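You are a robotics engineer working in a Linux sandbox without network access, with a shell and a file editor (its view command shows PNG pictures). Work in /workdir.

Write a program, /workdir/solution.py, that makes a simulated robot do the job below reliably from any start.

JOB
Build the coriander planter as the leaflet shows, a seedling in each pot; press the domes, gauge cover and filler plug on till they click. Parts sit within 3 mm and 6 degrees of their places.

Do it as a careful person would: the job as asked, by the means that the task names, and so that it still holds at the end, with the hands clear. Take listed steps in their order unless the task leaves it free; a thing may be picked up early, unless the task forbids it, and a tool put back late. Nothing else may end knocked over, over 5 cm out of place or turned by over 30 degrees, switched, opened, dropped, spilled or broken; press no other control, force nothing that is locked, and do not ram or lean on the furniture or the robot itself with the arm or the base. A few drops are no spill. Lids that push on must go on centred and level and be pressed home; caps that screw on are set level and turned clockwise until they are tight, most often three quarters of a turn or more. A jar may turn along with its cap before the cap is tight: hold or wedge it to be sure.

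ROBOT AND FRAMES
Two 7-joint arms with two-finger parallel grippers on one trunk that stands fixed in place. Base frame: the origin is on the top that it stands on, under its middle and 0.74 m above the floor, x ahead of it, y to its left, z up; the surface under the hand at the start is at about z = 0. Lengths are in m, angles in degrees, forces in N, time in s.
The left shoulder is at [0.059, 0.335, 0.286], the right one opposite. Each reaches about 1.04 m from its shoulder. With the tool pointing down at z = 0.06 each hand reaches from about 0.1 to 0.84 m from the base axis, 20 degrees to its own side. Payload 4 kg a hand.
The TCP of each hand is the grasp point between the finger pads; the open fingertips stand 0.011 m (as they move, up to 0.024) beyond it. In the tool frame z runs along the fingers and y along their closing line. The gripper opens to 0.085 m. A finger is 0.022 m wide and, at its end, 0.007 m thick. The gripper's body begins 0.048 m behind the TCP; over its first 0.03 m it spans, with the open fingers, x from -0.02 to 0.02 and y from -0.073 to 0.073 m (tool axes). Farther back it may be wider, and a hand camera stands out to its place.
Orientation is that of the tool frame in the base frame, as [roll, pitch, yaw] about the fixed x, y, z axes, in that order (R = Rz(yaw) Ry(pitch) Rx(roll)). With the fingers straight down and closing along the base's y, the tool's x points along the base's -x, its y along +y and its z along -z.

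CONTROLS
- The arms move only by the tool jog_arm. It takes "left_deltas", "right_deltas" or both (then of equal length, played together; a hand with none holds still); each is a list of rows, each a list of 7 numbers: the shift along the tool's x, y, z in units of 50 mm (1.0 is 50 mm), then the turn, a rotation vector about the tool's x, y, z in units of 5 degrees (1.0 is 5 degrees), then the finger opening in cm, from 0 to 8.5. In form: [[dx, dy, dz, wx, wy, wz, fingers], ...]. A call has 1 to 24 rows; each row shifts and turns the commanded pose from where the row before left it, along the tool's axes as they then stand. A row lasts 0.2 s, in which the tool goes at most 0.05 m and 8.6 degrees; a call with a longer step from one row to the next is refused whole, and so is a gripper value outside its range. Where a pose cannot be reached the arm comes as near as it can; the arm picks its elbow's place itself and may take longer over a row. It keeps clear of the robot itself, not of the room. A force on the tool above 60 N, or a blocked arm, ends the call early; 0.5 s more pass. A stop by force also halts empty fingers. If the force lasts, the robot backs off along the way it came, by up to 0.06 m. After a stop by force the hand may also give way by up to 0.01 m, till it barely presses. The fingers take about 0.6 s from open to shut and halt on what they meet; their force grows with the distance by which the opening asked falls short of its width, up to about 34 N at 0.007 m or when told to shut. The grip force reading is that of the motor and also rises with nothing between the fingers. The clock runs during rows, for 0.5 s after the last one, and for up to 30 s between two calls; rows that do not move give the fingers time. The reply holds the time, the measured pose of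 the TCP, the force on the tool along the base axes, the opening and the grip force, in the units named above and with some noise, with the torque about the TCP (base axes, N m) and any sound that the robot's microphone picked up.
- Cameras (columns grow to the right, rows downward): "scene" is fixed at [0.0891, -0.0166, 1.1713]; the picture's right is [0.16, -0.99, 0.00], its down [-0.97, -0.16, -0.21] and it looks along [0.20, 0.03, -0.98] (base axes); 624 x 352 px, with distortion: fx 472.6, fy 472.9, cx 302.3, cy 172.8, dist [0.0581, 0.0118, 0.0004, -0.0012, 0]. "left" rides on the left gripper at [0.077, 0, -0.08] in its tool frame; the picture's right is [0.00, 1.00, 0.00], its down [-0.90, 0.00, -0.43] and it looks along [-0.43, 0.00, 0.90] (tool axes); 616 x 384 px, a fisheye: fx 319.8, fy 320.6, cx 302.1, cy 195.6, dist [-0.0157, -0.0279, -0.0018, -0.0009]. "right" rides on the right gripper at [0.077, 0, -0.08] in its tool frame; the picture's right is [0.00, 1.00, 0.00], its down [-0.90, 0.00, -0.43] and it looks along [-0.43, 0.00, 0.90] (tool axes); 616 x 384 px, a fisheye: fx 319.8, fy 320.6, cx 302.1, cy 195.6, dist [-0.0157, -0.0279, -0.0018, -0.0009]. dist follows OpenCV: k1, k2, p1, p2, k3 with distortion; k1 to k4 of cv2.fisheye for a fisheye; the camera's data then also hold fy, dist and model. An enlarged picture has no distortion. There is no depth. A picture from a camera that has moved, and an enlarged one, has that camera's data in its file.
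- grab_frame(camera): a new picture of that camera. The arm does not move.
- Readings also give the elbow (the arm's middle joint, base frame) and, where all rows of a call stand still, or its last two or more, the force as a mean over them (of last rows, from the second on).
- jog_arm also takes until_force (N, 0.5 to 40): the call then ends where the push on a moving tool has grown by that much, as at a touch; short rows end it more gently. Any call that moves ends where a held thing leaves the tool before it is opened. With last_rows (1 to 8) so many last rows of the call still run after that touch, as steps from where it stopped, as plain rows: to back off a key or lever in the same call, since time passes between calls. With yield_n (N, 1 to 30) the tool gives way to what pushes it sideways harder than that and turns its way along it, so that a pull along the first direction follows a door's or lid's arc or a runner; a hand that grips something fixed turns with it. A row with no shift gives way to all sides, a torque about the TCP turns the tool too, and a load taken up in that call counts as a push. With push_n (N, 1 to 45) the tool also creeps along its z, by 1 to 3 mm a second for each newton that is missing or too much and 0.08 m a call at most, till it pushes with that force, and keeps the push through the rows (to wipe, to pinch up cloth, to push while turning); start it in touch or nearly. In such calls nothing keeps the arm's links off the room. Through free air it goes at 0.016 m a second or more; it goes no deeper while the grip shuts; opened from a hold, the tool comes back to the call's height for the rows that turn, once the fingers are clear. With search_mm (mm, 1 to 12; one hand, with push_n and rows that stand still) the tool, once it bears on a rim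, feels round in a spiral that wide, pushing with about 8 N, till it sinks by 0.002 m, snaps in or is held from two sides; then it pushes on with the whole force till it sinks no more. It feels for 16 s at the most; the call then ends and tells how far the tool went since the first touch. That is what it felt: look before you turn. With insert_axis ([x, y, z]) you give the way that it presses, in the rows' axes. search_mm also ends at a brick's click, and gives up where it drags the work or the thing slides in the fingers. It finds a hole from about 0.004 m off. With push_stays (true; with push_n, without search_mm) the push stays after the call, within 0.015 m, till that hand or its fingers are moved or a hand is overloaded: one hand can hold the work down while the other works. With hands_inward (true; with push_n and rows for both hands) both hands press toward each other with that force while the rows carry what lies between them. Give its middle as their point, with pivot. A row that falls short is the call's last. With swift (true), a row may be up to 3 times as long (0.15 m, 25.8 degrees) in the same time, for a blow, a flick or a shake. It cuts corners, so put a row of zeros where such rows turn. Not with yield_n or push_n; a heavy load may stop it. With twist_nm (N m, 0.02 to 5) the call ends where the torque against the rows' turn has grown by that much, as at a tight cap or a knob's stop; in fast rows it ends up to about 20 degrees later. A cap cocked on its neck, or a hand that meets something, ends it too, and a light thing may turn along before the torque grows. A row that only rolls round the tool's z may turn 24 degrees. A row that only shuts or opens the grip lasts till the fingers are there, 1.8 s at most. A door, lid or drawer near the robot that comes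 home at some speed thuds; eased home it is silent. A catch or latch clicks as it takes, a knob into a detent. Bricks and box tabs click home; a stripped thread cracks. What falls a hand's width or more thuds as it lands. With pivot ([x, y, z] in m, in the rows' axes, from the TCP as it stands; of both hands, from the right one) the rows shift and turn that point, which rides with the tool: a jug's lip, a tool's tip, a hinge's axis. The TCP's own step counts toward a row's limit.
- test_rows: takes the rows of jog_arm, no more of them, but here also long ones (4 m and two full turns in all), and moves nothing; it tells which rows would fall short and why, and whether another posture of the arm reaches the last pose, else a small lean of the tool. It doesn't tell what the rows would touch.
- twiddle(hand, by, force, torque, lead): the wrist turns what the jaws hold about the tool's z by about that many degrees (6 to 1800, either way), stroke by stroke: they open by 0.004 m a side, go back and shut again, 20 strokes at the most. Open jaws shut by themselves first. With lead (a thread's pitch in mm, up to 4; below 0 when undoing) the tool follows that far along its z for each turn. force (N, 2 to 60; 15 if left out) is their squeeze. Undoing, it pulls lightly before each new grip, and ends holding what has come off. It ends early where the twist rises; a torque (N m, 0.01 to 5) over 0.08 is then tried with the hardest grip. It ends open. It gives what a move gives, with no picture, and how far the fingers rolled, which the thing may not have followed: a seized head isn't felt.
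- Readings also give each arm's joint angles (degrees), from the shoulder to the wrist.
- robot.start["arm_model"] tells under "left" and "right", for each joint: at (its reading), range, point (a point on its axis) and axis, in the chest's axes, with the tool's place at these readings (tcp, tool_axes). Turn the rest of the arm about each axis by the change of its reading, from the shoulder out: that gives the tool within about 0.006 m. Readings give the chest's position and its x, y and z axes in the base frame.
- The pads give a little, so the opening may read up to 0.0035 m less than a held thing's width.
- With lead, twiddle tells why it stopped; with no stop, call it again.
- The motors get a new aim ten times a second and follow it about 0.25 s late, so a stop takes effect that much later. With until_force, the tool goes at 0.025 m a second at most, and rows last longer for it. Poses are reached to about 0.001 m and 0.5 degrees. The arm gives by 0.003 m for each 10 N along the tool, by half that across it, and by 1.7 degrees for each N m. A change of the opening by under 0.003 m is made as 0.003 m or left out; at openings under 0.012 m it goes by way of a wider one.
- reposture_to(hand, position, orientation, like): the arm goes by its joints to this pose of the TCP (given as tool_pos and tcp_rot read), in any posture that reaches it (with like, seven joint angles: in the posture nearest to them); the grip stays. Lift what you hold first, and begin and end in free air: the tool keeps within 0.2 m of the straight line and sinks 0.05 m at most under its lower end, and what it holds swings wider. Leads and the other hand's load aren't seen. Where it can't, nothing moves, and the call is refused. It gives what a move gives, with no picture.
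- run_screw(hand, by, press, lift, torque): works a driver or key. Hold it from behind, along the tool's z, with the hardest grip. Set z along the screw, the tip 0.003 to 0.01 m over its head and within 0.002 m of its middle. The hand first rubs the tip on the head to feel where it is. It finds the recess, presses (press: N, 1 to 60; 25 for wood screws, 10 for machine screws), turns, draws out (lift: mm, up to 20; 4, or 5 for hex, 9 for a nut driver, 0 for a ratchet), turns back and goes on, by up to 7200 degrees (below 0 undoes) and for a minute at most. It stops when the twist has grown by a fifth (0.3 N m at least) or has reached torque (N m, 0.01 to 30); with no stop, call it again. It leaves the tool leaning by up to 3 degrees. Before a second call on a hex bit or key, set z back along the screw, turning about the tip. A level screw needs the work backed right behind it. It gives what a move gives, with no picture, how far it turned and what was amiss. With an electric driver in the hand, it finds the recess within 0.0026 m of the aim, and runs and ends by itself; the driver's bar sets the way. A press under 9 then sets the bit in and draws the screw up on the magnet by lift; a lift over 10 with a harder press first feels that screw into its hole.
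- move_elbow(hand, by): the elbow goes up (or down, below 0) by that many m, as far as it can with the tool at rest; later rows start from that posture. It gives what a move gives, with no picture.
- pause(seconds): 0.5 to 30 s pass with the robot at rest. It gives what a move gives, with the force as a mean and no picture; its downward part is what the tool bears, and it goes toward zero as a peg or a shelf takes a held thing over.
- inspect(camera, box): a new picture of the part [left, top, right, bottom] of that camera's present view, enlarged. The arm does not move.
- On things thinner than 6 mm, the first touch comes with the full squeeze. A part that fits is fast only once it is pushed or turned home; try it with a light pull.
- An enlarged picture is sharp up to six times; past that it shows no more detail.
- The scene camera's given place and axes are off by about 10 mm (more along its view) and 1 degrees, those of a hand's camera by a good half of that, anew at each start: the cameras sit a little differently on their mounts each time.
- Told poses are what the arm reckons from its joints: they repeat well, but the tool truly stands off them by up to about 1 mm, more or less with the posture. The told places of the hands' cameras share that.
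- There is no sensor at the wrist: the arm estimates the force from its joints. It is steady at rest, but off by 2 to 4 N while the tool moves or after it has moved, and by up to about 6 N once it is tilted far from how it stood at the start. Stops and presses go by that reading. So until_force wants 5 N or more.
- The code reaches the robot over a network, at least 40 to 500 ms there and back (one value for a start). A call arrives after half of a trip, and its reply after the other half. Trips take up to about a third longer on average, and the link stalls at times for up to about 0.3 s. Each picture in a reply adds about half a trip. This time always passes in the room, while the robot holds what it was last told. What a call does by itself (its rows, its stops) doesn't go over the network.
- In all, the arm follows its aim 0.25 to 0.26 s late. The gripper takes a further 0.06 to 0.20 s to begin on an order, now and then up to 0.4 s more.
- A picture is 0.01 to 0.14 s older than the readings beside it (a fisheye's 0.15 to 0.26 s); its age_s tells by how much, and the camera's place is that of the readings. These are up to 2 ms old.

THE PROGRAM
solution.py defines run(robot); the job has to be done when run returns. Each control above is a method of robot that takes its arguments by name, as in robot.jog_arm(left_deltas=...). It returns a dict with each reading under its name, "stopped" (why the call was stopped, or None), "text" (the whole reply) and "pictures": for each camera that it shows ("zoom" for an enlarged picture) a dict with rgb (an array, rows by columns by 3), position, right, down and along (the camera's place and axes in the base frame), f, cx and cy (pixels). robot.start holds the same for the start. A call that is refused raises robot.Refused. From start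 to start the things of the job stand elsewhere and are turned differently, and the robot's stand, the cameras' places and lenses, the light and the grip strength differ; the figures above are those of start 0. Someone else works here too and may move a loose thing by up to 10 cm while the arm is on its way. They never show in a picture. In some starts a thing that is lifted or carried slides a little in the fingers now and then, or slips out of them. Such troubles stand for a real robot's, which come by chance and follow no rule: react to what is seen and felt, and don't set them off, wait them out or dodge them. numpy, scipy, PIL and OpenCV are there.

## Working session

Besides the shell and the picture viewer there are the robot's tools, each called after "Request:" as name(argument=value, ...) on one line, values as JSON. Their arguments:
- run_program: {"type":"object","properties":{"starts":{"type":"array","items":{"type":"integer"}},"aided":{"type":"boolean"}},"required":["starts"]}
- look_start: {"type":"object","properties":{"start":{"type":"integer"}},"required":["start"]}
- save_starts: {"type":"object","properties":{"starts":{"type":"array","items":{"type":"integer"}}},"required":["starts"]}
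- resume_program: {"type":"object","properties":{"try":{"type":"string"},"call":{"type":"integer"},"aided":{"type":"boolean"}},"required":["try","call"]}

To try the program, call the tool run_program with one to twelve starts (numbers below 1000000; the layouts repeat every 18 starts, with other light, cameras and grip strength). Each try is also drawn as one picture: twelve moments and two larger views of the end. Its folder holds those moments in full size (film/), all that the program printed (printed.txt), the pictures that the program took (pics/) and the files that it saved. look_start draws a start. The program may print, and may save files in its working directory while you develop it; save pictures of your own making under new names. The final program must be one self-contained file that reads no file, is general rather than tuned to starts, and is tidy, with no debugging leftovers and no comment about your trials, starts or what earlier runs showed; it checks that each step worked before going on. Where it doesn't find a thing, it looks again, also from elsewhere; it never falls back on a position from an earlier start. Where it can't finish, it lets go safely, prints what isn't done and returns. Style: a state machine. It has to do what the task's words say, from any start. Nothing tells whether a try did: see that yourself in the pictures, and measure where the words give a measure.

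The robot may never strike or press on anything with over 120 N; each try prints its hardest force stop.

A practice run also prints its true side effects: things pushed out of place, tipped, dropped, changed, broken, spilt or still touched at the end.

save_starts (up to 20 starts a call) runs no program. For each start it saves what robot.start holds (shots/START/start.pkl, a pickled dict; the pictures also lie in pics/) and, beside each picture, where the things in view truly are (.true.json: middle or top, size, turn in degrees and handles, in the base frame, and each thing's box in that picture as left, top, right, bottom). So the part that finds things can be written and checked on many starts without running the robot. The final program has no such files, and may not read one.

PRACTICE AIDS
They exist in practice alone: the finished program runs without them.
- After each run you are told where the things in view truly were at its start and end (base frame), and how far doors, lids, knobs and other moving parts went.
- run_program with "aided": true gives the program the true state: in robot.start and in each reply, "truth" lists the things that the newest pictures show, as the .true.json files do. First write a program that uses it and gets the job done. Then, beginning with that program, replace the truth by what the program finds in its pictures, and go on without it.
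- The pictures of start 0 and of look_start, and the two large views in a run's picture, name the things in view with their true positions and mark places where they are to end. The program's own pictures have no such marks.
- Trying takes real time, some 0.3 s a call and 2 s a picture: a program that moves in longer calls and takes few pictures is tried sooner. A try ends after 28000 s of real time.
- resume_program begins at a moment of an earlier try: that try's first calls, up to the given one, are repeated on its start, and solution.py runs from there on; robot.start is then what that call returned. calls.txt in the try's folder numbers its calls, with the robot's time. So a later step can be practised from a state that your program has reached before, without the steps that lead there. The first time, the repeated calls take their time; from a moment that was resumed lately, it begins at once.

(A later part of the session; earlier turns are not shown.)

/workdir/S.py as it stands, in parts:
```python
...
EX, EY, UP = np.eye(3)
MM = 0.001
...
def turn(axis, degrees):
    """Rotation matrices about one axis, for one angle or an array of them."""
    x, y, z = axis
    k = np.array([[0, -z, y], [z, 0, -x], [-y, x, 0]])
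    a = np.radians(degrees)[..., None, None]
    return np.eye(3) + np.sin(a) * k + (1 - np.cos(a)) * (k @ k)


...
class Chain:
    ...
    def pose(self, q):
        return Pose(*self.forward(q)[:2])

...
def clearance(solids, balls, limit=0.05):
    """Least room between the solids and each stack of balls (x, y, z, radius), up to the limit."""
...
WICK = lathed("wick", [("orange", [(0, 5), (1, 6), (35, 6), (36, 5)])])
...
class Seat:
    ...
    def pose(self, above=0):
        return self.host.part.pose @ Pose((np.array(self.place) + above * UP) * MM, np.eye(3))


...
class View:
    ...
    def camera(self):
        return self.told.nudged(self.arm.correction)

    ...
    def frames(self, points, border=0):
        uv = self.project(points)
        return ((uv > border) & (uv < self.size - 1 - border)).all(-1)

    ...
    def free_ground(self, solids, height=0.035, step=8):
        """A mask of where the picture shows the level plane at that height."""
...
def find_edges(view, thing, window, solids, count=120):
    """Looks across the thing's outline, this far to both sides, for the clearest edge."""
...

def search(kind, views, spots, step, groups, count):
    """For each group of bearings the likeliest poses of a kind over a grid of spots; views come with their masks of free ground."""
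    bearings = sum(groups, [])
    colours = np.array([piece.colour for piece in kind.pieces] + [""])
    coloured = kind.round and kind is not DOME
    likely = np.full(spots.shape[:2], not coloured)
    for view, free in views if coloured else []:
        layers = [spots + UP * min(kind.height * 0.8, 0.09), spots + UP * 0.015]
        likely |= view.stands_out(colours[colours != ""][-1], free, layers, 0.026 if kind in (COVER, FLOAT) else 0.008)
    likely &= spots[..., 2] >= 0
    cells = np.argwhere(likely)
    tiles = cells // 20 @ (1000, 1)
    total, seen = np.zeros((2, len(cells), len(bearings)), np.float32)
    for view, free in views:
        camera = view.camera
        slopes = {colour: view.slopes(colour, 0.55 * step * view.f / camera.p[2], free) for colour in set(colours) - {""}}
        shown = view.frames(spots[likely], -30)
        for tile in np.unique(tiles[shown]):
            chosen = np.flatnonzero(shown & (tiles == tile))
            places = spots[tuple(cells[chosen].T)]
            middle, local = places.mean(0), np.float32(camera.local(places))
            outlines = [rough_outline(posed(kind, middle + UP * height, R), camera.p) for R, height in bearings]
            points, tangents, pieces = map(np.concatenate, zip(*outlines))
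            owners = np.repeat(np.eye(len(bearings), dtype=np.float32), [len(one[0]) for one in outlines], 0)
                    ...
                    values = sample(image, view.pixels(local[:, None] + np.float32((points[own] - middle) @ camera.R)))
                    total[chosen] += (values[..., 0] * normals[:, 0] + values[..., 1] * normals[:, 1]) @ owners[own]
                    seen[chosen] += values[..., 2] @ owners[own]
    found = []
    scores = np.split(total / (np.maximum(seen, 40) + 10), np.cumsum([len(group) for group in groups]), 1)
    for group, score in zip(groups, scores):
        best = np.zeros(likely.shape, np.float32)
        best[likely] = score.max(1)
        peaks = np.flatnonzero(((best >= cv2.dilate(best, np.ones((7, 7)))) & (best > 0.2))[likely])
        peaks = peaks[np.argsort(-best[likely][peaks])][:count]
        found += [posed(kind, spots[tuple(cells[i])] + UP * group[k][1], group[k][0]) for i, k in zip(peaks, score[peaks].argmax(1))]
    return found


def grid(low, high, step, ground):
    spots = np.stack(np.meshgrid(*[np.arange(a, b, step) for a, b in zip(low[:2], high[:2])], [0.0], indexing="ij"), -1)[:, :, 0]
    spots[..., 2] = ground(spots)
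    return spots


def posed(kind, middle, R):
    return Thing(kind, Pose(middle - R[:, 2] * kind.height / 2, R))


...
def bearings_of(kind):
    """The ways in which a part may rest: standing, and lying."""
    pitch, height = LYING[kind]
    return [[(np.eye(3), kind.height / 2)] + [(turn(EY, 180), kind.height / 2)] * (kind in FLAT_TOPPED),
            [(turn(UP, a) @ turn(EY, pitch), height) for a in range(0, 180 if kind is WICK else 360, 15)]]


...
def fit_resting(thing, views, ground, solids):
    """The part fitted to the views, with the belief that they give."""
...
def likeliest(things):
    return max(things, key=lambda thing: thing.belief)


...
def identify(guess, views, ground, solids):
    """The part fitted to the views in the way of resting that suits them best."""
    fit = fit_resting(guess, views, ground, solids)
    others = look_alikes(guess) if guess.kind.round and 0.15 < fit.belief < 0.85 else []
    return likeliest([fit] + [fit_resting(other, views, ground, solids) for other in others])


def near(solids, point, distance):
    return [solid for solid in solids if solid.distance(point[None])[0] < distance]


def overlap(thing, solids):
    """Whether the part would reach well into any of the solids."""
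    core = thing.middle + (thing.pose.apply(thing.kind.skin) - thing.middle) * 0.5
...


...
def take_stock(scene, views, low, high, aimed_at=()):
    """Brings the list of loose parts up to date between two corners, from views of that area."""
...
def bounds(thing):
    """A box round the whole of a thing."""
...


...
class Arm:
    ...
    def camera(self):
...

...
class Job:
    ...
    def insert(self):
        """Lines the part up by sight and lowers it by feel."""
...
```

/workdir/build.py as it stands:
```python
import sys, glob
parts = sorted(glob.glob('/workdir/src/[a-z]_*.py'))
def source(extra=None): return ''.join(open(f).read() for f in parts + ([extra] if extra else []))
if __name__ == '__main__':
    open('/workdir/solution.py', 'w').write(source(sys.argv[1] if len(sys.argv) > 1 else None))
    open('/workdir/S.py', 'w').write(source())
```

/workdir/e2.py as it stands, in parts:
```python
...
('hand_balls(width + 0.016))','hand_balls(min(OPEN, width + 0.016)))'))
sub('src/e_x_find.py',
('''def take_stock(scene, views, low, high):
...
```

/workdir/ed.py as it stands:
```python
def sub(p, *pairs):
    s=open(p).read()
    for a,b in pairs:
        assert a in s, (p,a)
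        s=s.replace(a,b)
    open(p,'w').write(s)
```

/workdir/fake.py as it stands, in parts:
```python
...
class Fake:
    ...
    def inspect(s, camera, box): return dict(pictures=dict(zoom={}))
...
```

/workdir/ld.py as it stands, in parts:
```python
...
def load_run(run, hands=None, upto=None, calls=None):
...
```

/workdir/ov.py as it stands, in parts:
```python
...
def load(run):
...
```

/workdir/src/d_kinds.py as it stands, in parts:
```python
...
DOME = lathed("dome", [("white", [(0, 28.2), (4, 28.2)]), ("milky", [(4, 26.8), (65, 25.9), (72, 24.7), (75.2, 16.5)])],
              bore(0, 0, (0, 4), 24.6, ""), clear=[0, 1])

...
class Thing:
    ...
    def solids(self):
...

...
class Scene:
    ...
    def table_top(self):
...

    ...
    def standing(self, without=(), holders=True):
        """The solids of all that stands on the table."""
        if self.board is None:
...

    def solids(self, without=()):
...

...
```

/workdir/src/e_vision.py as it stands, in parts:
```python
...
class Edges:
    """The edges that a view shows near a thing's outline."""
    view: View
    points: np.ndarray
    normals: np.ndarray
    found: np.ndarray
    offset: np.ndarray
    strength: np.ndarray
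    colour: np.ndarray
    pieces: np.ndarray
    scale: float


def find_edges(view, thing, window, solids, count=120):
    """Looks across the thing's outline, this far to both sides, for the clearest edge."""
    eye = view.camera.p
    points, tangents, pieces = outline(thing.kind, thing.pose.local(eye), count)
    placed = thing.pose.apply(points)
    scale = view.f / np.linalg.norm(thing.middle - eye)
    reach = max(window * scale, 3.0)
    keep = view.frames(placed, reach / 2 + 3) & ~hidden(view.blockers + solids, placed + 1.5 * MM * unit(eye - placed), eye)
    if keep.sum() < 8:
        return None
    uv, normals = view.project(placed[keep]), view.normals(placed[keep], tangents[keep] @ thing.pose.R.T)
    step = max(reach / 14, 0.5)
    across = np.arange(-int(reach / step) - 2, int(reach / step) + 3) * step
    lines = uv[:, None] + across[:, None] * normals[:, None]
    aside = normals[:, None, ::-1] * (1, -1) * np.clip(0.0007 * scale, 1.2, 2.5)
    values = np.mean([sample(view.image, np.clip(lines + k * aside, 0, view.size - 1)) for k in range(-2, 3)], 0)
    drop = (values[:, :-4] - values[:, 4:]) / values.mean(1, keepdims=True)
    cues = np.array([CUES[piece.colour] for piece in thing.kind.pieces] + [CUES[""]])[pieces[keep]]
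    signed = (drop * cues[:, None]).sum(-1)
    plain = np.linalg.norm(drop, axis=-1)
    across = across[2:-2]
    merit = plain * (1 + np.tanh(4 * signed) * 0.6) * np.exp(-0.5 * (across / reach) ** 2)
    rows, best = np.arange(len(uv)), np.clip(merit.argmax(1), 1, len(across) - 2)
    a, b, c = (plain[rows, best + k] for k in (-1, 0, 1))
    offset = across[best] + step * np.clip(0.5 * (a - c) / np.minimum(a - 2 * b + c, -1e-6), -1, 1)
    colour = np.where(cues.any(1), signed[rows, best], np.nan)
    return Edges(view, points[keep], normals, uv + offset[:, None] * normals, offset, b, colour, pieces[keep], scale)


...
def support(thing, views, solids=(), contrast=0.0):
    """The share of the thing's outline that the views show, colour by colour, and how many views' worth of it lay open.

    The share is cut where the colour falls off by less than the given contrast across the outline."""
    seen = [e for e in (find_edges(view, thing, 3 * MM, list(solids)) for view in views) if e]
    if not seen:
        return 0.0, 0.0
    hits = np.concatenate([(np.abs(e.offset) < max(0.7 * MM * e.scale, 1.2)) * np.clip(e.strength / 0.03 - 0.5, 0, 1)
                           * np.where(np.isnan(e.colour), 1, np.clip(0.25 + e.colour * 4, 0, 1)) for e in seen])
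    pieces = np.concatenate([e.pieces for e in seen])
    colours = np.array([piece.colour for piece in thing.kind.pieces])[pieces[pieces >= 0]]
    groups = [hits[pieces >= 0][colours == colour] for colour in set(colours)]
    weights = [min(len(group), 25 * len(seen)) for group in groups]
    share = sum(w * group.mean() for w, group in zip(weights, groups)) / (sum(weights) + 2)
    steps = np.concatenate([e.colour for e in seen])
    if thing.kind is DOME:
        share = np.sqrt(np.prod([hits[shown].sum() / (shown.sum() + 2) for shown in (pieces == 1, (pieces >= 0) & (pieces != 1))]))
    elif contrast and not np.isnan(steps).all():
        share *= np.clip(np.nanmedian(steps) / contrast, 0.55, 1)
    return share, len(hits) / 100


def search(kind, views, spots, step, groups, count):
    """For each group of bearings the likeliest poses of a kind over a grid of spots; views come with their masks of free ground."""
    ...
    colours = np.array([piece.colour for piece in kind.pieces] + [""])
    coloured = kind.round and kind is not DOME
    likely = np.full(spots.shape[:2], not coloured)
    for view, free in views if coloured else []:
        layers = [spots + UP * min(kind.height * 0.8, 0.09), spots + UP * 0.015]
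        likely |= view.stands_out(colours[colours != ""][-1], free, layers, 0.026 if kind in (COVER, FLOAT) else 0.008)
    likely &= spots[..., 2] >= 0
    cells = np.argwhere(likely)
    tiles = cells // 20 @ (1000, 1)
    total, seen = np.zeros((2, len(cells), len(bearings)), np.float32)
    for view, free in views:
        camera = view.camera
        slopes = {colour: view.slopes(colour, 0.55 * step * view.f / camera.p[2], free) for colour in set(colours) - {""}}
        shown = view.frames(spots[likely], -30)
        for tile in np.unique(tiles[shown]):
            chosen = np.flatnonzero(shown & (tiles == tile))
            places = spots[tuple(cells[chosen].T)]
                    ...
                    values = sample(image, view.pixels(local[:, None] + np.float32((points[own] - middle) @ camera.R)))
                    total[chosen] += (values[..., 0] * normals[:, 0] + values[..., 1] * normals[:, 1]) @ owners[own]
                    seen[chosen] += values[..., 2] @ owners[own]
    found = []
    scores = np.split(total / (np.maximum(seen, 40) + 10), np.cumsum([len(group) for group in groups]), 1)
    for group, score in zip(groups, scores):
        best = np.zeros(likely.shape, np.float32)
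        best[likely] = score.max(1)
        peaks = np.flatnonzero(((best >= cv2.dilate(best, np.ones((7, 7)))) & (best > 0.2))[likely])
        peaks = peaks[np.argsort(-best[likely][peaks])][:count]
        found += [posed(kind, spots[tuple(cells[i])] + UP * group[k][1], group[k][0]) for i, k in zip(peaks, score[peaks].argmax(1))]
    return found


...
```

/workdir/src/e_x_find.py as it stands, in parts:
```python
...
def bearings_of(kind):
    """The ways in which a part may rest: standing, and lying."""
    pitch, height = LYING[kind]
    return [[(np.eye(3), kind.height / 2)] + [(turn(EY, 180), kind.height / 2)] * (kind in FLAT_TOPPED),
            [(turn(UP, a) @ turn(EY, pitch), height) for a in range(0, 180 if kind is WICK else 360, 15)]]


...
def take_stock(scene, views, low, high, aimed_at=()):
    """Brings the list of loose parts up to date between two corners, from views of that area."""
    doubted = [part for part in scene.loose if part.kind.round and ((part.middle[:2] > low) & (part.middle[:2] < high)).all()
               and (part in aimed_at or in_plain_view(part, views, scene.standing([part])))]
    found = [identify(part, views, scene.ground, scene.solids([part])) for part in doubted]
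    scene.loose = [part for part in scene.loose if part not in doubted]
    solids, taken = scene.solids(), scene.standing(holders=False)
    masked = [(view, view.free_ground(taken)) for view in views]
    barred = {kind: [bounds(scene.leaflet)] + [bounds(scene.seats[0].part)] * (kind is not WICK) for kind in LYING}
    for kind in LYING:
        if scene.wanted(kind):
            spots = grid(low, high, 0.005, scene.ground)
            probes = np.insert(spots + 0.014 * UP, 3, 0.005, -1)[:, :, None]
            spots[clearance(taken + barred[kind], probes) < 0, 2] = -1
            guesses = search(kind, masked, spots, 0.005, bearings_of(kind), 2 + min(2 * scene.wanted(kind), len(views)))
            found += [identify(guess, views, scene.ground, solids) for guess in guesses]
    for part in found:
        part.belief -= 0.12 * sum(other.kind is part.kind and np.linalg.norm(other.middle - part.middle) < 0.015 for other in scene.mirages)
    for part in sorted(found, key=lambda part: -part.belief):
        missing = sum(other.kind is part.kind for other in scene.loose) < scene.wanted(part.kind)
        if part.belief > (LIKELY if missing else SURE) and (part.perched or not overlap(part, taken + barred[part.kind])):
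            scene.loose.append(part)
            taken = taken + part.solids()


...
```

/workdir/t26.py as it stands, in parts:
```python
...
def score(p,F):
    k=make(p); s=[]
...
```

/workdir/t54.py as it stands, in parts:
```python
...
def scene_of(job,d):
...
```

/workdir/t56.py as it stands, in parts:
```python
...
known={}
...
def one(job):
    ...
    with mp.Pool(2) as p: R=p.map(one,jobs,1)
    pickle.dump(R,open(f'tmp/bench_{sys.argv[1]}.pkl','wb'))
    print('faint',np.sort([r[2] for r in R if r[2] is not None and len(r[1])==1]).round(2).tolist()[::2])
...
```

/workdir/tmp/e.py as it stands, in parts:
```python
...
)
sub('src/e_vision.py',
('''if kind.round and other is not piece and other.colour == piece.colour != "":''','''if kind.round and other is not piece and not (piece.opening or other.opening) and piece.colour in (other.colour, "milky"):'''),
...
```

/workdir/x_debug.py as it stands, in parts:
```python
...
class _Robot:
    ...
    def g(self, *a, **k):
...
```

```bash
cd /workdir && export OMP_NUM_THREADS=1; sed -i 's/bore(0, 0, (0, 4), 24.6, "")/bore(0, 0, (0, 4), 24.6, "white")/' src/d_kinds.py;  python3 build.py x_debug.py; cat > t59.py <<'E'
from t56 import *
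import inspect
R=pickle.load(open(f'tmp/bench_{sys.argv[1]}.pkl','rb'))
src=inspect.getsource(S.search).replace('best > 0.2','best > 0.05').replace("found += [posed(kind, spots[tuple(cells[i])] + UP * group[k][1], group[k][0]) for","found += [replace(posed(kind, spots[tuple(cells[i])] + UP * group[k][1], group[k][0]),belief=score[i].max()) for").replace('def search','def search2')
exec(src,S.__dict__)
for job,r in zip(jobs,R):
    if r[2] is None or r[2]>0.41: continue
    j,arms,views=load_run(job[0],calls=job[1])
    for v in views: v.arm.correction=v.meta['cor']
    sc=scene_of(j,views[-1].meta['scene']); sc.loose=[t for t in sc.loose if t.kind is not DOME]
    low,high=sc.table_top(); p=job[2]; taken=sc.standing(holders=False)
    spots=grid(np.maximum(p[:2]-0.14,low),np.minimum(p[:2]+0.14,high),0.005,sc.ground)
    spots[clearance(taken,np.insert(spots+0.014*UP,3,0.005,-1)[:,:,None])<0,2]=-1
    G=S.search2(DOME,[(v,v.free_ground(taken)) for v in views],spots,0.005,bearings_of(DOME)[1:],60)
    k=[(i,g) for i,g in enumerate(G) if np.linalg.norm(g.middle-job[3])<0.014]
    t=likeliest(fit_resting(posed(DOME,job[3],Rr),views,sc.ground,sc.solids()) for Rr,_ in bearings_of(DOME)[1])
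    print(job[0][4:],job[1],f'{r[2]:.2f} d{np.linalg.norm(views[0].camera.p-job[3]):.2f} best {t.belief:.2f} top {G[0].belief:.2f}',[(i,round(float(g.belief),2),round(identify(g,views,sc.ground,sc.solids()).belief,2)) for i,g in k[:2]])
E
timeout 570 python3 t59.py v2 | sed 's/np.float64//g'
```

```text
start60 [584, 586] 0.00 d0.27 best 0.52 top 0.61 []
start71 [210, 212] 0.38 d0.27 best 0.45 top 0.35 [(2, 0.26, (0.38))]
start100 [783] 0.00 d0.28 best 0.39 top 0.21 []
start100 [891] 0.00 d0.29 best 0.38 top 0.23 [(8, 0.17, (0.39))]
start100 [38] 0.00 d0.44 best 0.47 top 0.24 []
start100 [160] 0.00 d0.38 best 0.31 top 0.25 []
start100 [774] 0.00 d0.34 best 0.44 top 0.23 [(13, 0.16, (0.44))]
start100 [799] 0.00 d0.34 best 0.48 top 0.19 [(3, 0.18, (0.49))]
start100 [897] 0.00 d0.44 best 0.48 top 0.27 [(0, 0.27, (0.12))]
start100 [899] 0.00 d0.43 best 0.39 top 0.21 []
start100 [903] 0.00 d0.25 best 0.43 top 0.22 [(4, 0.19, (0.26))]
start85 [17] 0.00 d0.44 best 0.51 top 0.27 [(5, 0.22, (0.53))]
start85 [28] 0.00 d0.48 best 0.59 top 0.27 [(5, 0.19, (0.61))]
start85 [36] 0.00 d0.45 best 0.52 top 0.27 [(8, 0.21, (0.51))]
start85 [864] 0.00 d0.28 best 0.46 top 0.21 [(3, 0.17, (0.34))]
start85 [874] 0.00 d0.41 best 0.60 top 0.24 [(4, 0.17, (0.6))]
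start88 [152] 0.00 d0.43 best 0.41 top 0.22 [(2, 0.19, (0.39))]
start78 [169] 0.00 d0.37 best 0.60 top 0.26 [(5, 0.23, (0.6))]
start70 [105] 0.00 d0.38 best 0.45 top 0.21 []
start70 [210] 0.00 d0.38 best 0.70 top 0.37 [(5, 0.23, (0.7))]
start70 [218] 0.00 d0.38 best 0.66 top 0.37 [(6, 0.22, (0.66))]
start82 [17] 0.00 d0.49 best 0.42 top 0.22 [(6, 0.18, (0.42))]
start82 [49] 0.00 d0.49 best 0.37 top 0.27 [(4, 0.2, (0.37))]
start82 [68] 0.00 d0.44 best 0.51 top 0.30 []
```

```bash
cd /workdir && export OMP_NUM_THREADS=1; cat > t60.py <<'E'
from t56 import *
import inspect
R=pickle.load(open(f'tmp/bench_v2.pkl','rb'))
src=inspect.getsource(S.search).replace('best > 0.2','best > 0.05').replace("found += [posed(kind, spots[tuple(cells[i])] + UP * group[k][1], group[k][0]) for","found += [replace(posed(kind, spots[tuple(cells[i])] + UP * group[k][1], group[k][0]),belief=score[i].max()) for").replace('def search','def search2')
src=src.replace('0.55 * step','BLUR').replace('np.ones((7, 7))','np.ones((int(0.017/step)*2+1,)*2)').replace('cells // 20','cells // int(0.1/step)')
exec(src,S.__dict__)
V=[(0.005,15,0.00275),(0.005,15,0.0018),(0.003,10,0.0016),(0.003,10,0.0012),(0.002,7.5,0.001)]
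def f(job):
    j,arms,views=load_run(job[0],calls=job[1])
    for v in views: v.arm.correction=v.meta['cor']
    sc=scene_of(j,views[-1].meta['scene']); sc.loose=[t for t in sc.loose if t.kind is not DOME]
    low,high=sc.table_top(); p=job[2]; taken=sc.standing(holders=False); out=[]
    for step,da,S.BLUR in V:
        t0=time.process_time()
        spots=grid(np.maximum(p[:2]-0.14,low),np.minimum(p[:2]+0.14,high),step,sc.ground)
        spots[clearance(taken,np.insert(spots+0.014*UP,3,0.005,-1)[:,:,None])<0,2]=-1
        G=S.search2(DOME,[(v,v.free_ground(taken)) for v in views],spots,step,[[(turn(UP,a)@turn(EY,91.5),0.026) for a in np.arange(0,360,da)]],60)
        k=[(i,g.belief) for i,g in enumerate(G) if np.linalg.norm(g.middle-job[3])<0.01]
        out.append((*(k[0] if k else (99,0)),time.process_time()-t0))
    return out
J=[job for job,r in zip(jobs,R) if r[2] is not None and r[2]<0.41]
with mp.Pool(2) as p: O=np.array(p.map(f,J,1))
for i,v in enumerate(V): print(v,'rank',O[:,i,0].astype(int).tolist(),'score',np.median(O[:,i,1]).round(2),'cpu',O[:,i,2].mean().round(1))
E
timeout 570 python3 t60.py
```

```text
(0.005, 15, 0.00275) rank [99, 99, 99, 7, 99, 99, 13, 8, 99, 99, 5, 5, 5, 99, 1, 2, 2, 4, 99, 4, 5, 6, 6, 99] score 0.17 cpu 0.3
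(0.005, 15, 0.0018) rank [99, 99, 2, 1, 99, 99, 6, 99, 99, 5, 5, 7, 6, 9, 1, 99, 0, 5, 99, 9, 8, 7, 7, 99] score 0.16 cpu 0.3
(0.003, 10, 0.0016) rank [3, 99, 0, 0, 2, 2, 1, 99, 1, 0, 1, 0, 2, 9, 1, 0, 0, 0, 99, 3, 4, 1, 1, 99] score 0.2 cpu 0.8
(0.003, 10, 0.0012) rank [3, 99, 0, 2, 2, 2, 0, 99, 1, 0, 1, 0, 2, 10, 0, 0, 3, 1, 99, 5, 4, 1, 3, 99] score 0.19 cpu 0.8
(0.002, 7.5, 0.001) rank [99, 99, 1, 6, 2, 99, 8, 99, 0, 0, 0, 0, 1, 5, 1, 0, 1, 2, 3, 3, 1, 1, 8, 4] score 0.18 cpu 2.1
```

```bash
cd /workdir && export OMP_NUM_THREADS=1; python3 - <<'E'
from ed import sub
sub('src/e_vision.py',
("tiles = cells // 20 @","tiles = cells // max(20, int(0.1 / step)) @"),
("        peaks = np.flatnonzero(((best >= cv2.dilate(best, np.ones((7, 7)))) & (best > 0.2))[likely])",
 "        around = cv2.dilate(best, np.ones((max(7, round(0.033 / step)),) * 2))\n        peaks = np.flatnonzero(((best >= around) & (best > min(0.2, 45 * step)))[likely])"))
sub('src/e_x_find.py',
("for a in range(0, 180 if kind is WICK else 360, 15)]]","for a in range(0, 180 if kind is WICK else 360, 10 if kind is DOME else 15)]]"),
("            spots = grid(low, high, 0.005, scene.ground)","            step = 0.003 if kind is DOME else 0.005\n            spots = grid(low, high, step, scene.ground)"),
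("search(kind, masked, spots, 0.005, bearings_of","search(kind, masked, spots, step, bearings_of"))
E
python3 build.py x_debug.py && timeout 570 python3 t56.py v4 && timeout 300 python3 t57.py v4
```

```text
faint [0.0, 0.0, 0.0, 0.0, 0.33, 0.37, 0.39, 0.42, 0.44, 0.48, 0.48, 0.51, 0.54, 0.55, 0.56, 0.57, 0.57, 0.58, 0.59, 0.6, 0.62, 0.65, 0.65, 0.66, 0.67, 0.68, 0.69, 0.7, 0.71, 0.74]
264 cpu 432 true 62 [0.42 0.43 0.49 0.52 0.52 0.54 0.55 0.55 0.56 0.57 0.57 0.58] median 0.73
phantoms 364 [0.54 0.47 0.46 0.46 0.46 0.45 0.44 0.43 0.43 0.42 0.41 0.41]
T start66 [675, 677] 0.42 best 0.43 [0: n55 pos0.60 st0.286 c0.39] [1: n64 pos0.62 st0.070 c0.22] [2: n24 pos0.38 st0.209 c0.26] [3: n22 pos0.50 st0.416 c0.58]
T start71 [210, 212] 0.43 best 0.44 [0: n55 pos0.55 st0.263 c0.36] [1: n65 pos0.57 st0.097 c0.38] [2: n24 pos0.67 st0.220 c0.20] [3: n22 pos0.32 st0.409 c0.57]
T start100 [783] 0.41 best 0.46 [0: n26 pos0.58 st0.268 c0.37] [1: n32 pos0.88 st0.074 c0.26] [2: n12 pos0.83 st0.190 c0.20] [3: n11 pos0.09 st0.332 c0.46]
P start100 [833] 0.46 best 0.43 [0: n27 pos0.52 st0.518 c0.72] [1: n32 pos0.50 st0.052 c0.21] [2: n11 pos1.00 st0.646 c0.89] [3: n12 pos0.00 st0.306 c-0.42]
P start100 [837] 0.46 best 0.26 [0: n28 pos0.07 st0.295 c-0.38] [1: n32 pos0.59 st0.055 c0.23] [2: n12 pos0.67 st0.676 c0.93] [3: n11 pos0.36 st0.527 c-0.73]
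P start100 [847] 0.44 best 0.44 [0: n20 pos0.65 st0.655 c0.91] [1: n33 pos0.39 st0.049 c0.22] [2: n2 pos0.00 st0.191 c-0.26] [3: n12 pos1.00 st0.664 c0.92]
T start100 [891] 0.37 best 0.38 [0: n27 pos0.63 st0.275 c0.21] [1: n32 pos0.56 st0.064 c0.21] [2: n12 pos0.83 st0.170 c0.18] [3: n11 pos0.27 st0.292 c0.29]
P start85 [730] 0.54 best 0.55 [0: n13 pos0.92 st0.899 c1.25] [1: n32 pos0.72 st0.044 c0.16] [3: n11 pos1.00 st0.898 c1.24]
T start85 [732] 0.34 best 0.41 [0: n27 pos0.70 st0.351 c0.48] [1: n25 pos0.88 st0.052 c0.14] [2: n11 pos0.55 st0.499 c0.69] [3: n12 pos0.50 st0.318 c-0.13]
P start85 [732] 0.40 best 0.37 [0: n13 pos0.85 st0.357 c0.49] [1: n31 pos0.42 st0.017 c0.06] [2: n5 pos0.80 st0.345 c0.47] [3: n6 pos1.00 st0.620 c0.85]
P start85 [776] 0.45 best 0.45 [0: n28 pos0.50 st0.116 c0.11] [1: n33 pos0.58 st0.040 c0.16] [2: n11 pos0.00 st0.091 c-0.13] [3: n12 pos0.92 st0.151 c0.21]
P start85 [813] 0.41 best 0.41 [0: n26 pos0.85 st0.054 c0.07] [1: n32 pos0.66 st0.030 c0.11] [2: n12 pos1.00 st0.049 c0.07] [3: n12 pos0.92 st0.053 c0.07]
P start85 [927] 0.47 best 0.47 [0: n26 pos0.58 st0.141 c0.19] [1: n7 pos0.57 st0.297 c1.31] [2: n12 pos1.00 st0.534 c0.74] [3: n12 pos0.00 st0.150 c-0.21]
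P start85 [929] 0.43 best 0.38 [0: n27 pos0.22 st0.189 c0.00] [1: n23 pos0.70 st0.071 c0.25] [2: n11 pos0.73 st0.512 c0.71] [3: n12 pos0.33 st0.463 c-0.64]
P start85 [935] 0.46 best 0.41 [0: n26 pos0.42 st0.187 c-0.04] [1: n32 pos0.47 st0.070 c0.24] [2: n12 pos1.00 st0.741 c1.02] [3: n12 pos0.00 st0.256 c-0.35]
T start100 [160] 0.00 best 0.32 [0: n23 pos0.52 st0.460 c0.55] [1: n32 pos0.53 st0.036 c0.06] [2: n12 pos0.50 st0.544 c0.75] [3: n11 pos0.64 st0.293 c0.36]
P start100 [160] 0.43 best 0.42 [0: n17 pos0.94 st0.295 c0.41] [1: n16 pos0.69 st0.026 c0.14] [2: n9 pos0.89 st0.216 c0.30] [3: n8 pos1.00 st0.451 c0.62]
P start100 [160] 0.40 best 0.40 [0: n16 pos0.94 st0.360 c0.50] [1: n20 pos0.55 st0.025 c0.12] [2: n8 pos0.75 st0.546 c0.76] [3: n7 pos1.00 st0.328 c0.45]
T start100 [774] 0.00 best 0.43 [0: n28 pos0.54 st0.271 c0.36] [1: n31 pos0.84 st0.066 c0.24] [2: n11 pos0.82 st0.202 c0.20] [3: n12 pos0.17 st0.261 c0.23]
T start100 [899] 0.33 best 0.40 [0: n28 pos0.61 st0.362 c0.50] [1: n31 pos0.68 st0.040 c0.12] [2: n11 pos0.91 st0.490 c0.68] [3: n12 pos0.50 st0.317 c0.44]
T start100 [903] 0.21 best 0.43 [0: n28 pos0.79 st0.227 c0.29] [1: n32 pos0.69 st0.066 c0.05] [2: n12 pos0.50 st0.366 c0.22] [3: n11 pos0.73 st0.351 c0.49]
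T start85 [36] 0.00 best 0.52 [0: n27 pos0.70 st0.263 c0.35] [1: n32 pos0.75 st0.042 c0.18] [2: n12 pos0.58 st0.216 c0.29] [3: n11 pos0.64 st0.326 c0.44]
T start85 [753] 0.43 best 0.52 [0: n26 pos0.81 st0.332 c0.46] [1: n33 pos0.55 st0.050 c0.20] [2: n12 pos0.92 st0.454 c0.62] [3: n12 pos0.58 st0.331 c0.46]
P start85 [786] 0.41 best 0.41 [0: n20 pos0.60 st0.032 c0.01] [1: n10 pos1.00 st0.136 c1.11] [2: n9 pos0.67 st0.042 c0.04] [3: n9 pos0.56 st0.039 c0.05]
T start85 [864] 0.44 best 0.46 [0: n28 pos0.64 st0.366 c0.51] [1: n31 pos0.71 st0.041 c0.08] [2: n12 pos0.92 st0.304 c0.42] [3: n11 pos0.09 st0.361 c0.50]
T start85 [874] 0.00 best 0.61 [0: n26 pos0.96 st0.316 c0.43] [1: n32 pos0.62 st0.067 c0.15] [2: n12 pos0.92 st0.470 c0.65] [3: n12 pos0.92 st0.306 c0.42]
T start88 [152] 0.39 best 0.40 [0: n21 pos0.57 st0.277 c0.11] [1: n31 pos0.94 st0.107 c0.47] [2: n11 pos0.82 st0.230 c0.21] [3: n9 pos0.33 st0.273 c0.30]
P start78 [363] 0.42 best 0.42 [0: n28 pos0.71 st0.318 c0.44] [1: n24 pos0.50 st0.033 c0.09] [2: n11 pos1.00 st0.254 c0.35] [3: n12 pos0.67 st0.188 c0.26]
T start78 [365] 0.00 best 0.70 [0: n28 pos0.86 st0.295 c0.41] [1: n32 pos0.84 st0.085 c0.29] [2: n12 pos0.33 st0.129 c0.14] [3: n11 pos1.00 st0.335 c0.46]
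T start70 [105] 0.00 best 0.44 [0: n28 pos0.71 st0.266 c0.12] [1: n29 pos1.00 st0.070 c0.40] [2: n12 pos0.83 st0.249 c-0.01] [3: n11 pos0.36 st0.322 c0.19]
T start82 [17] 0.42 best 0.43 [0: n27 pos0.59 st0.167 c0.19] [1: n31 pos0.61 st0.040 c0.25] [2: n12 pos0.92 st0.230 c0.31] [3: n11 pos0.64 st0.215 c0.20]
T start82 [49] 0.37 best 0.37 [0: n28 pos0.71 st0.147 c0.14] [1: n31 pos0.45 st0.037 c0.23] [2: n12 pos1.00 st0.197 c0.26] [3: n11 pos0.73 st0.204 c0.26]
T start82 [68] 0.00 best 0.53 [0: n28 pos0.75 st0.185 c0.22] [1: n32 pos0.56 st0.055 c0.24] [2: n12 pos0.75 st0.220 c0.29] [3: n11 pos0.73 st0.225 c0.28]
```

View /workdir/tmp/a.jpg

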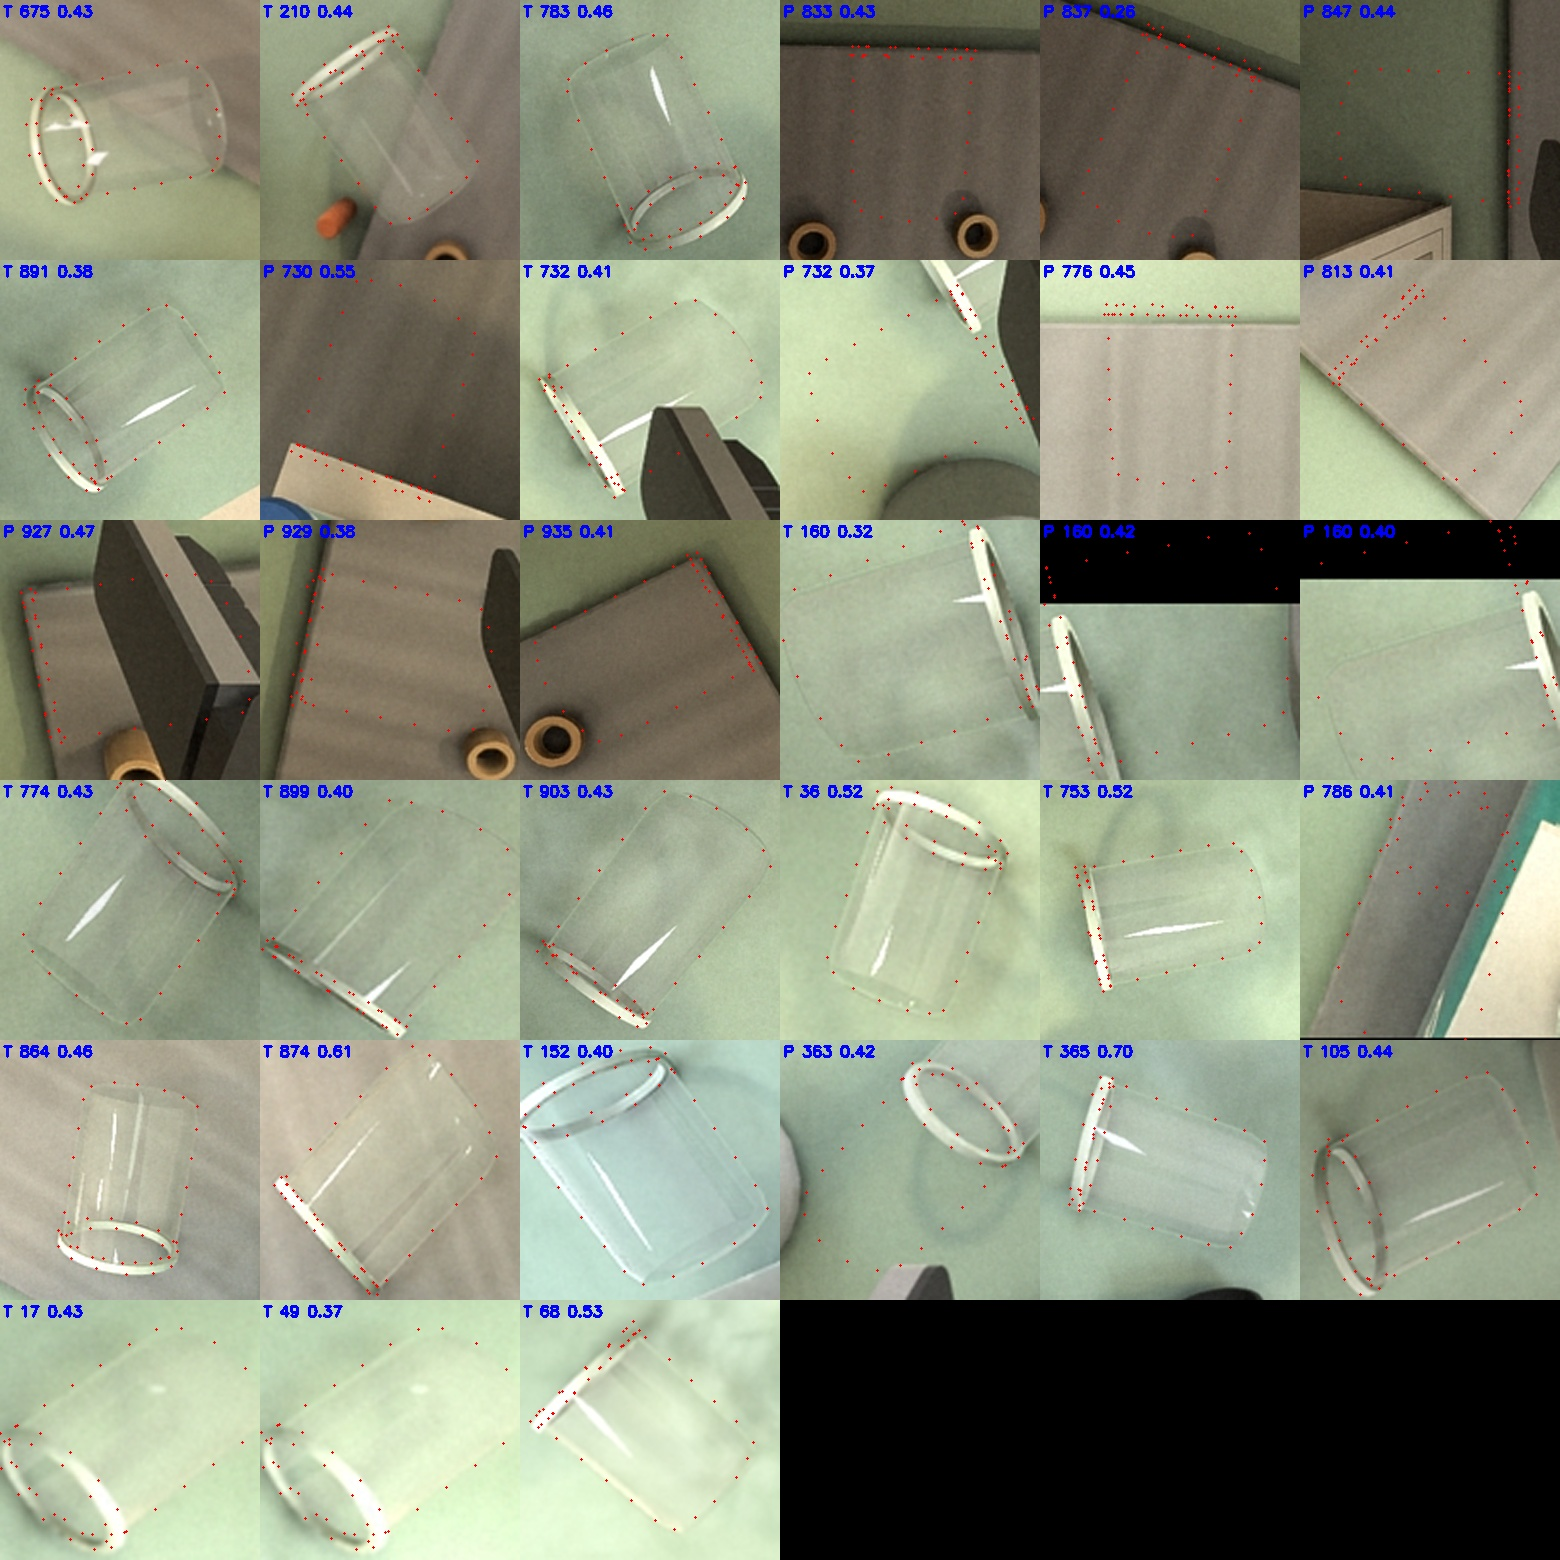

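```bash
cd /workdir && export OMP_NUM_THREADS=1; cp src/e_vision.py tmp/e_vision_v4.py; python3 - <<'E'
from ed import sub
sub('src/e_vision.py',
("    strength: np.ndarray\n","    strength: np.ndarray\n    in_place: np.ndarray\n"),
("offset, b, colour, pieces[keep], scale)","offset, b, plain[:, np.abs(across) < 0.8].max(1), colour, pieces[keep], scale)"),
("""        share = np.sqrt(np.prod([hits[shown].sum() / (shown.sum() + 2) for shown in (pieces == 1, (pieces >= 0) & (pieces != 1))]))
""","""        ring = np.clip(np.concatenate([e.in_place for e in seen]) / 0.1 - 0.5, 0, 1)[(pieces >= 0) & (pieces != 1)]
        share = np.sqrt(np.prod([one.sum() / (len(one) + 2) for one in (hits[pieces == 1], ring)]))
"""))
E
python3 build.py x_debug.py && timeout 570 python3 t56.py v5
```

```text
faint [0.0, 0.0, 0.0, 0.0, 0.43, 0.45, 0.51, 0.54, 0.56, 0.58, 0.61, 0.61, 0.63, 0.64, 0.68, 0.7, 0.72, 0.73, 0.74, 0.75, 0.75, 0.76, 0.76, 0.77, 0.77, 0.78, 0.79, 0.82, 0.84, 0.87]
264 cpu 449 true 62 [0.56 0.61 0.62 0.64 0.66 0.66 0.66 0.67 0.67 0.69 0.7  0.71] median 0.81
phantoms 482 [0.75 0.7  0.65 0.63 0.62 0.6  0.6  0.59 0.58 0.57 0.55 0.55]
```

```bash
cd /workdir && export OMP_NUM_THREADS=1; cat > t61.py <<'E'
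"""features of dome candidates"""
from t56 import *
def one(job):
    run,calls,point,true=job
    j,arms,views=load_run(run,calls=calls)
    for v in views: v.arm.correction=v.meta['cor']
    sc=scene_of(j,views[-1].meta['scene']); sc.loose=[t for t in sc.loose if t.kind is not DOME]
    sc.wanted=lambda k: 9 if k is DOME else 0
    low,high=sc.table_top(); solids=sc.solids(); C=[]
    srch=S.search; S.search=lambda *a: srch(*a[:-1],4+len(views)); idf=S.identify; S.identify=lambda *a: C.append(idf(*a)) or C[-1]
    take_stock(sc,views,np.maximum(point[:2]-0.14,low),np.minimum(point[:2]+0.14,high)); S.search=srch; S.identify=idf
    out=[]; sc.loose=[t for t in sc.loose if t.kind is not DOME]
    for t in C:
        d=min(np.linalg.norm(t.middle-k) for k in known[run])
        if overlap(t,sc.standing(holders=False)+[bounds(sc.leaflet),bounds(sc.seats[0].part)]) or t.belief<0.15: continue
        seen=[e for e in (find_edges(v,t,3*MM,near(solids,t.middle,0.15)) for v in views if v.frames(t.middle,-20)) if e]
        cat=lambda f: np.concatenate([f(e) for e in seen])
        out.append(dict(run=run,calls=calls,d=d,target=true is not None and np.linalg.norm(t.middle-true)<0.008,nv=len(views),b=t.belief,mid=t.middle,ax=t.pose.axis,
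            pos=cat(lambda e:np.abs(e.offset)<max(0.7*MM*e.scale,1.2)),st=cat(lambda e:e.strength),ip=cat(lambda e:e.in_place),c=cat(lambda e:e.colour),pc=cat(lambda e:e.pieces),pt=cat(lambda e:e.points),view=cat(lambda e:np.full(len(e.offset),views.index(e.view)))))
    return out
with mp.Pool(2) as p: R=sum(p.map(one,jobs,1),[])
pickle.dump(R,open('tmp/feat.pkl','wb')); print(len(R))
E
timeout 575 python3 t61.py
```

```text
1461
```

```bash
cd /workdir && cat > t62.py <<'E'
import pickle,numpy as np
R=pickle.load(open('tmp/feat.pkl','rb'))
cl=lambda x:np.clip(x,0,1)
def sh(h): return h.sum()/(len(h)+2)
def ev(name,f):
    T={}; P={1:{},2:{}}
    for r in R:
        s=f(r)*min(1,0.4+len(r['pc'])/100)*(0.88 if r['ax'][2]<-0.8 else 1); k=(r['run'],tuple(r['calls']))
        if r['target']: T[k]=max(T.get(k,0),s)
        elif r['d']>0.02: P[r['nv']][k]=max(P[r['nv']].get(k,0),s)
    t1=np.sort([v for k,v in T.items() if len(k[1])==1]); t2=np.sort([v for k,v in T.items() if len(k[1])==2]); p1,p2=(np.sort(list(P[n].values()))[::-1] for n in (1,2))
    auc=np.mean(np.r_[t1,t2][:,None]<np.r_[p1[:30],p2[:10]][None])
    print(f'{name:22s} T1',t1[[0,2,5,10,20]].round(2),'T2',t2[[0,1,3,6,30]].round(2),'P1',p1[[0,2,5,10,20]].round(2),'P2',p2[[0,1,3,6]].round(2),f'bad {auc:.4f}')
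def hits(r): return r['pos']*cl(r['st']/0.03-0.5)*cl(0.25+4*r['c'])
W=lambda r:r['pc']==1; G=lambda r:(r['pc']>=0)&(r['pc']!=1)
def strong(r,k=0.1): return cl(r['ip']/k-0.5)
ev('v4',lambda r:np.sqrt(sh(hits(r)[W(r)])*sh(hits(r)[G(r)])))
ev('v5',lambda r:np.sqrt(sh(hits(r)[W(r)])*sh(strong(r)[G(r)])))
ev('v4+strength',lambda r:np.sqrt(sh(hits(r)[W(r)])*sh((hits(r)*cl(r['st']/0.1-0.5))[G(r)])))
ev('pos*strong',lambda r:np.sqrt(sh(hits(r)[W(r)])*sh((r['pos']*cl(r['st']/0.1-0.5))[G(r)])))
ev('mix',lambda r:np.sqrt(sh(hits(r)[W(r)])*sh(((hits(r)+1)/2*strong(r))[G(r)])))
def quarters(r):
    """wall in three parts"""
    h=hits(r); w=W(r); top=r['pt'][:,2]>0.066; out=[]
    for v in np.unique(r['view']):
        s=w&(r['view']==v)&~top; xy=r['pt'][s][:,:2]; side=(xy@xy[0]>0) if s.any() else np.zeros(0,bool); out.append((h[s][side],h[s][~side]))
    return [np.concatenate([o[0] for o in out]),np.concatenate([o[1] for o in out]),h[w&top]]
ev('top too',lambda r:np.cbrt(sh(hits(r)[W(r)&(r['pt'][:,2]>0.066)])*sh(hits(r)[W(r)&(r['pt'][:,2]<=0.066)])*sh(((hits(r)+1)/2*strong(r))[G(r)])))
for e in (0.5,0.6,0.7):
  for k in (0.1,0.14):
    ev(f'mix w^{e} k{k}',lambda r:sh(hits(r)[W(r)])**e*sh(((hits(r)+1)/2*strong(r,k))[G(r)])**(1-e))
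def bounded(r): return hits(r)*cl(2-r['st']/0.35)
ev('bounded',lambda r:np.sqrt(sh(bounded(r)[W(r)])*sh(((hits(r)+1)/2*strong(r))[G(r)])))
def pol(r): return r['pos']*cl(r['st']/0.03-0.5)*cl(8*r['c'])
ev('pol',lambda r:np.sqrt(sh(pol(r)[W(r)])*sh(((hits(r)+1)/2*strong(r))[G(r)])))
ev('ring neg',lambda r:np.sqrt(sh(hits(r)[W(r)])*sh((strong(r)*np.where(r['pos'],cl(1+2*r['c']),0.5))[G(r)])))
ev('min',lambda r:min(sh(hits(r)[W(r)]),sh(strong(r)[G(r)])))
ev('min mix',lambda r:min(sh(hits(r)[W(r)]),sh(((hits(r)+1)/2*strong(r))[G(r)])))
ev('min v4s',lambda r:min(sh(hits(r)[W(r)]),sh((hits(r)*cl(r['st']/0.1-0.5))[G(r)])))
E
python3 t62.py
```

```text
v4                     T1 [0.21 0.34 0.37 0.43 0.54] T2 [0.39 0.42 0.52 0.55 0.72] P1 [0.54 0.43 0.41 0.39 0.35] P2 [0.36 0.32 0.3  0.29] bad 0.0436
v5                     T1 [0.32 0.44 0.47 0.56 0.64] T2 [0.56 0.61 0.64 0.66 0.81] P1 [0.75 0.65 0.62 0.55 0.53] P2 [0.43 0.43 0.42 0.4 ] bad 0.0882
v4+strength            T1 [0.21 0.33 0.36 0.42 0.53] T2 [0.38 0.42 0.51 0.54 0.71] P1 [0.54 0.41 0.4  0.37 0.33] P2 [0.36 0.32 0.3  0.29] bad 0.0406
pos*strong             T1 [0.24 0.35 0.42 0.49 0.55] T2 [0.43 0.45 0.53 0.55 0.73] P1 [0.56 0.52 0.43 0.4  0.38] P2 [0.36 0.32 0.31 0.3 ] bad 0.0474
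mix                    T1 [0.27 0.39 0.44 0.52 0.6 ] T2 [0.5  0.54 0.58 0.61 0.76] P1 [0.61 0.51 0.49 0.47 0.42] P2 [0.36 0.35 0.35 0.33] bad 0.0483
top too                T1 [0.21 0.27 0.33 0.44 0.52] T2 [0.39 0.46 0.51 0.53 0.73] P1 [0.58 0.49 0.46 0.43 0.37] P2 [0.39 0.33 0.33 0.29] bad 0.0793
mix w^0.5 k0.1         T1 [0.27 0.39 0.44 0.52 0.6 ] T2 [0.5  0.54 0.58 0.61 0.76] P1 [0.61 0.51 0.49 0.47 0.42] P2 [0.36 0.35 0.35 0.33] bad 0.0483
mix w^0.5 k0.14        T1 [0.25 0.37 0.41 0.48 0.58] T2 [0.48 0.51 0.56 0.57 0.74] P1 [0.6  0.49 0.47 0.44 0.41] P2 [0.36 0.35 0.34 0.31] bad 0.0532
mix w^0.6 k0.1         T1 [0.24 0.35 0.42 0.5  0.57] T2 [0.47 0.54 0.56 0.59 0.76] P1 [0.63 0.51 0.5  0.47 0.42] P2 [0.38 0.36 0.34 0.33] bad 0.0583
mix w^0.6 k0.14        T1 [0.23 0.34 0.4  0.49 0.56] T2 [0.45 0.53 0.54 0.58 0.75] P1 [0.62 0.5  0.49 0.45 0.4 ] P2 [0.35 0.34 0.33 0.3 ] bad 0.0615
mix w^0.7 k0.1         T1 [0.22 0.32 0.4  0.47 0.56] T2 [0.44 0.52 0.55 0.58 0.76] P1 [0.66 0.53 0.51 0.49 0.43] P2 [0.42 0.36 0.36 0.35] bad 0.0865
mix w^0.7 k0.14        T1 [0.21 0.32 0.38 0.46 0.53] T2 [0.43 0.51 0.54 0.56 0.75] P1 [0.65 0.52 0.5  0.47 0.42] P2 [0.38 0.35 0.34 0.33] bad 0.0863
bounded                T1 [0.27 0.39 0.44 0.52 0.6 ] T2 [0.5  0.54 0.56 0.58 0.72] P1 [0.59 0.46 0.45 0.42 0.4 ] P2 [0.36 0.34 0.32 0.31] bad 0.0374
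pol                    T1 [0.28 0.4  0.44 0.52 0.6 ] T2 [0.51 0.54 0.58 0.61 0.76] P1 [0.61 0.51 0.49 0.47 0.42] P2 [0.38 0.36 0.36 0.33] bad 0.0496
ring neg               T1 [0.28 0.38 0.44 0.51 0.59] T2 [0.5  0.53 0.58 0.61 0.76] P1 [0.56 0.5  0.47 0.45 0.42] P2 [0.36 0.35 0.35 0.33] bad 0.0425
min                    T1 [0.15 0.25 0.34 0.4  0.55] T2 [0.37 0.46 0.5  0.51 0.7 ] P1 [0.74 0.57 0.54 0.49 0.42] P2 [0.39 0.38 0.36 0.34] bad 0.1524
min mix                T1 [0.15 0.25 0.34 0.4  0.49] T2 [0.37 0.43 0.47 0.5  0.69] P1 [0.5  0.46 0.45 0.4  0.38] P2 [0.33 0.32 0.3  0.28] bad 0.0865
min v4s                T1 [0.15 0.23 0.26 0.35 0.4 ] T2 [0.22 0.37 0.41 0.46 0.67] P1 [0.38 0.32 0.31 0.26 0.24] P2 [0.3  0.24 0.2  0.2 ] bad 0.0440
```

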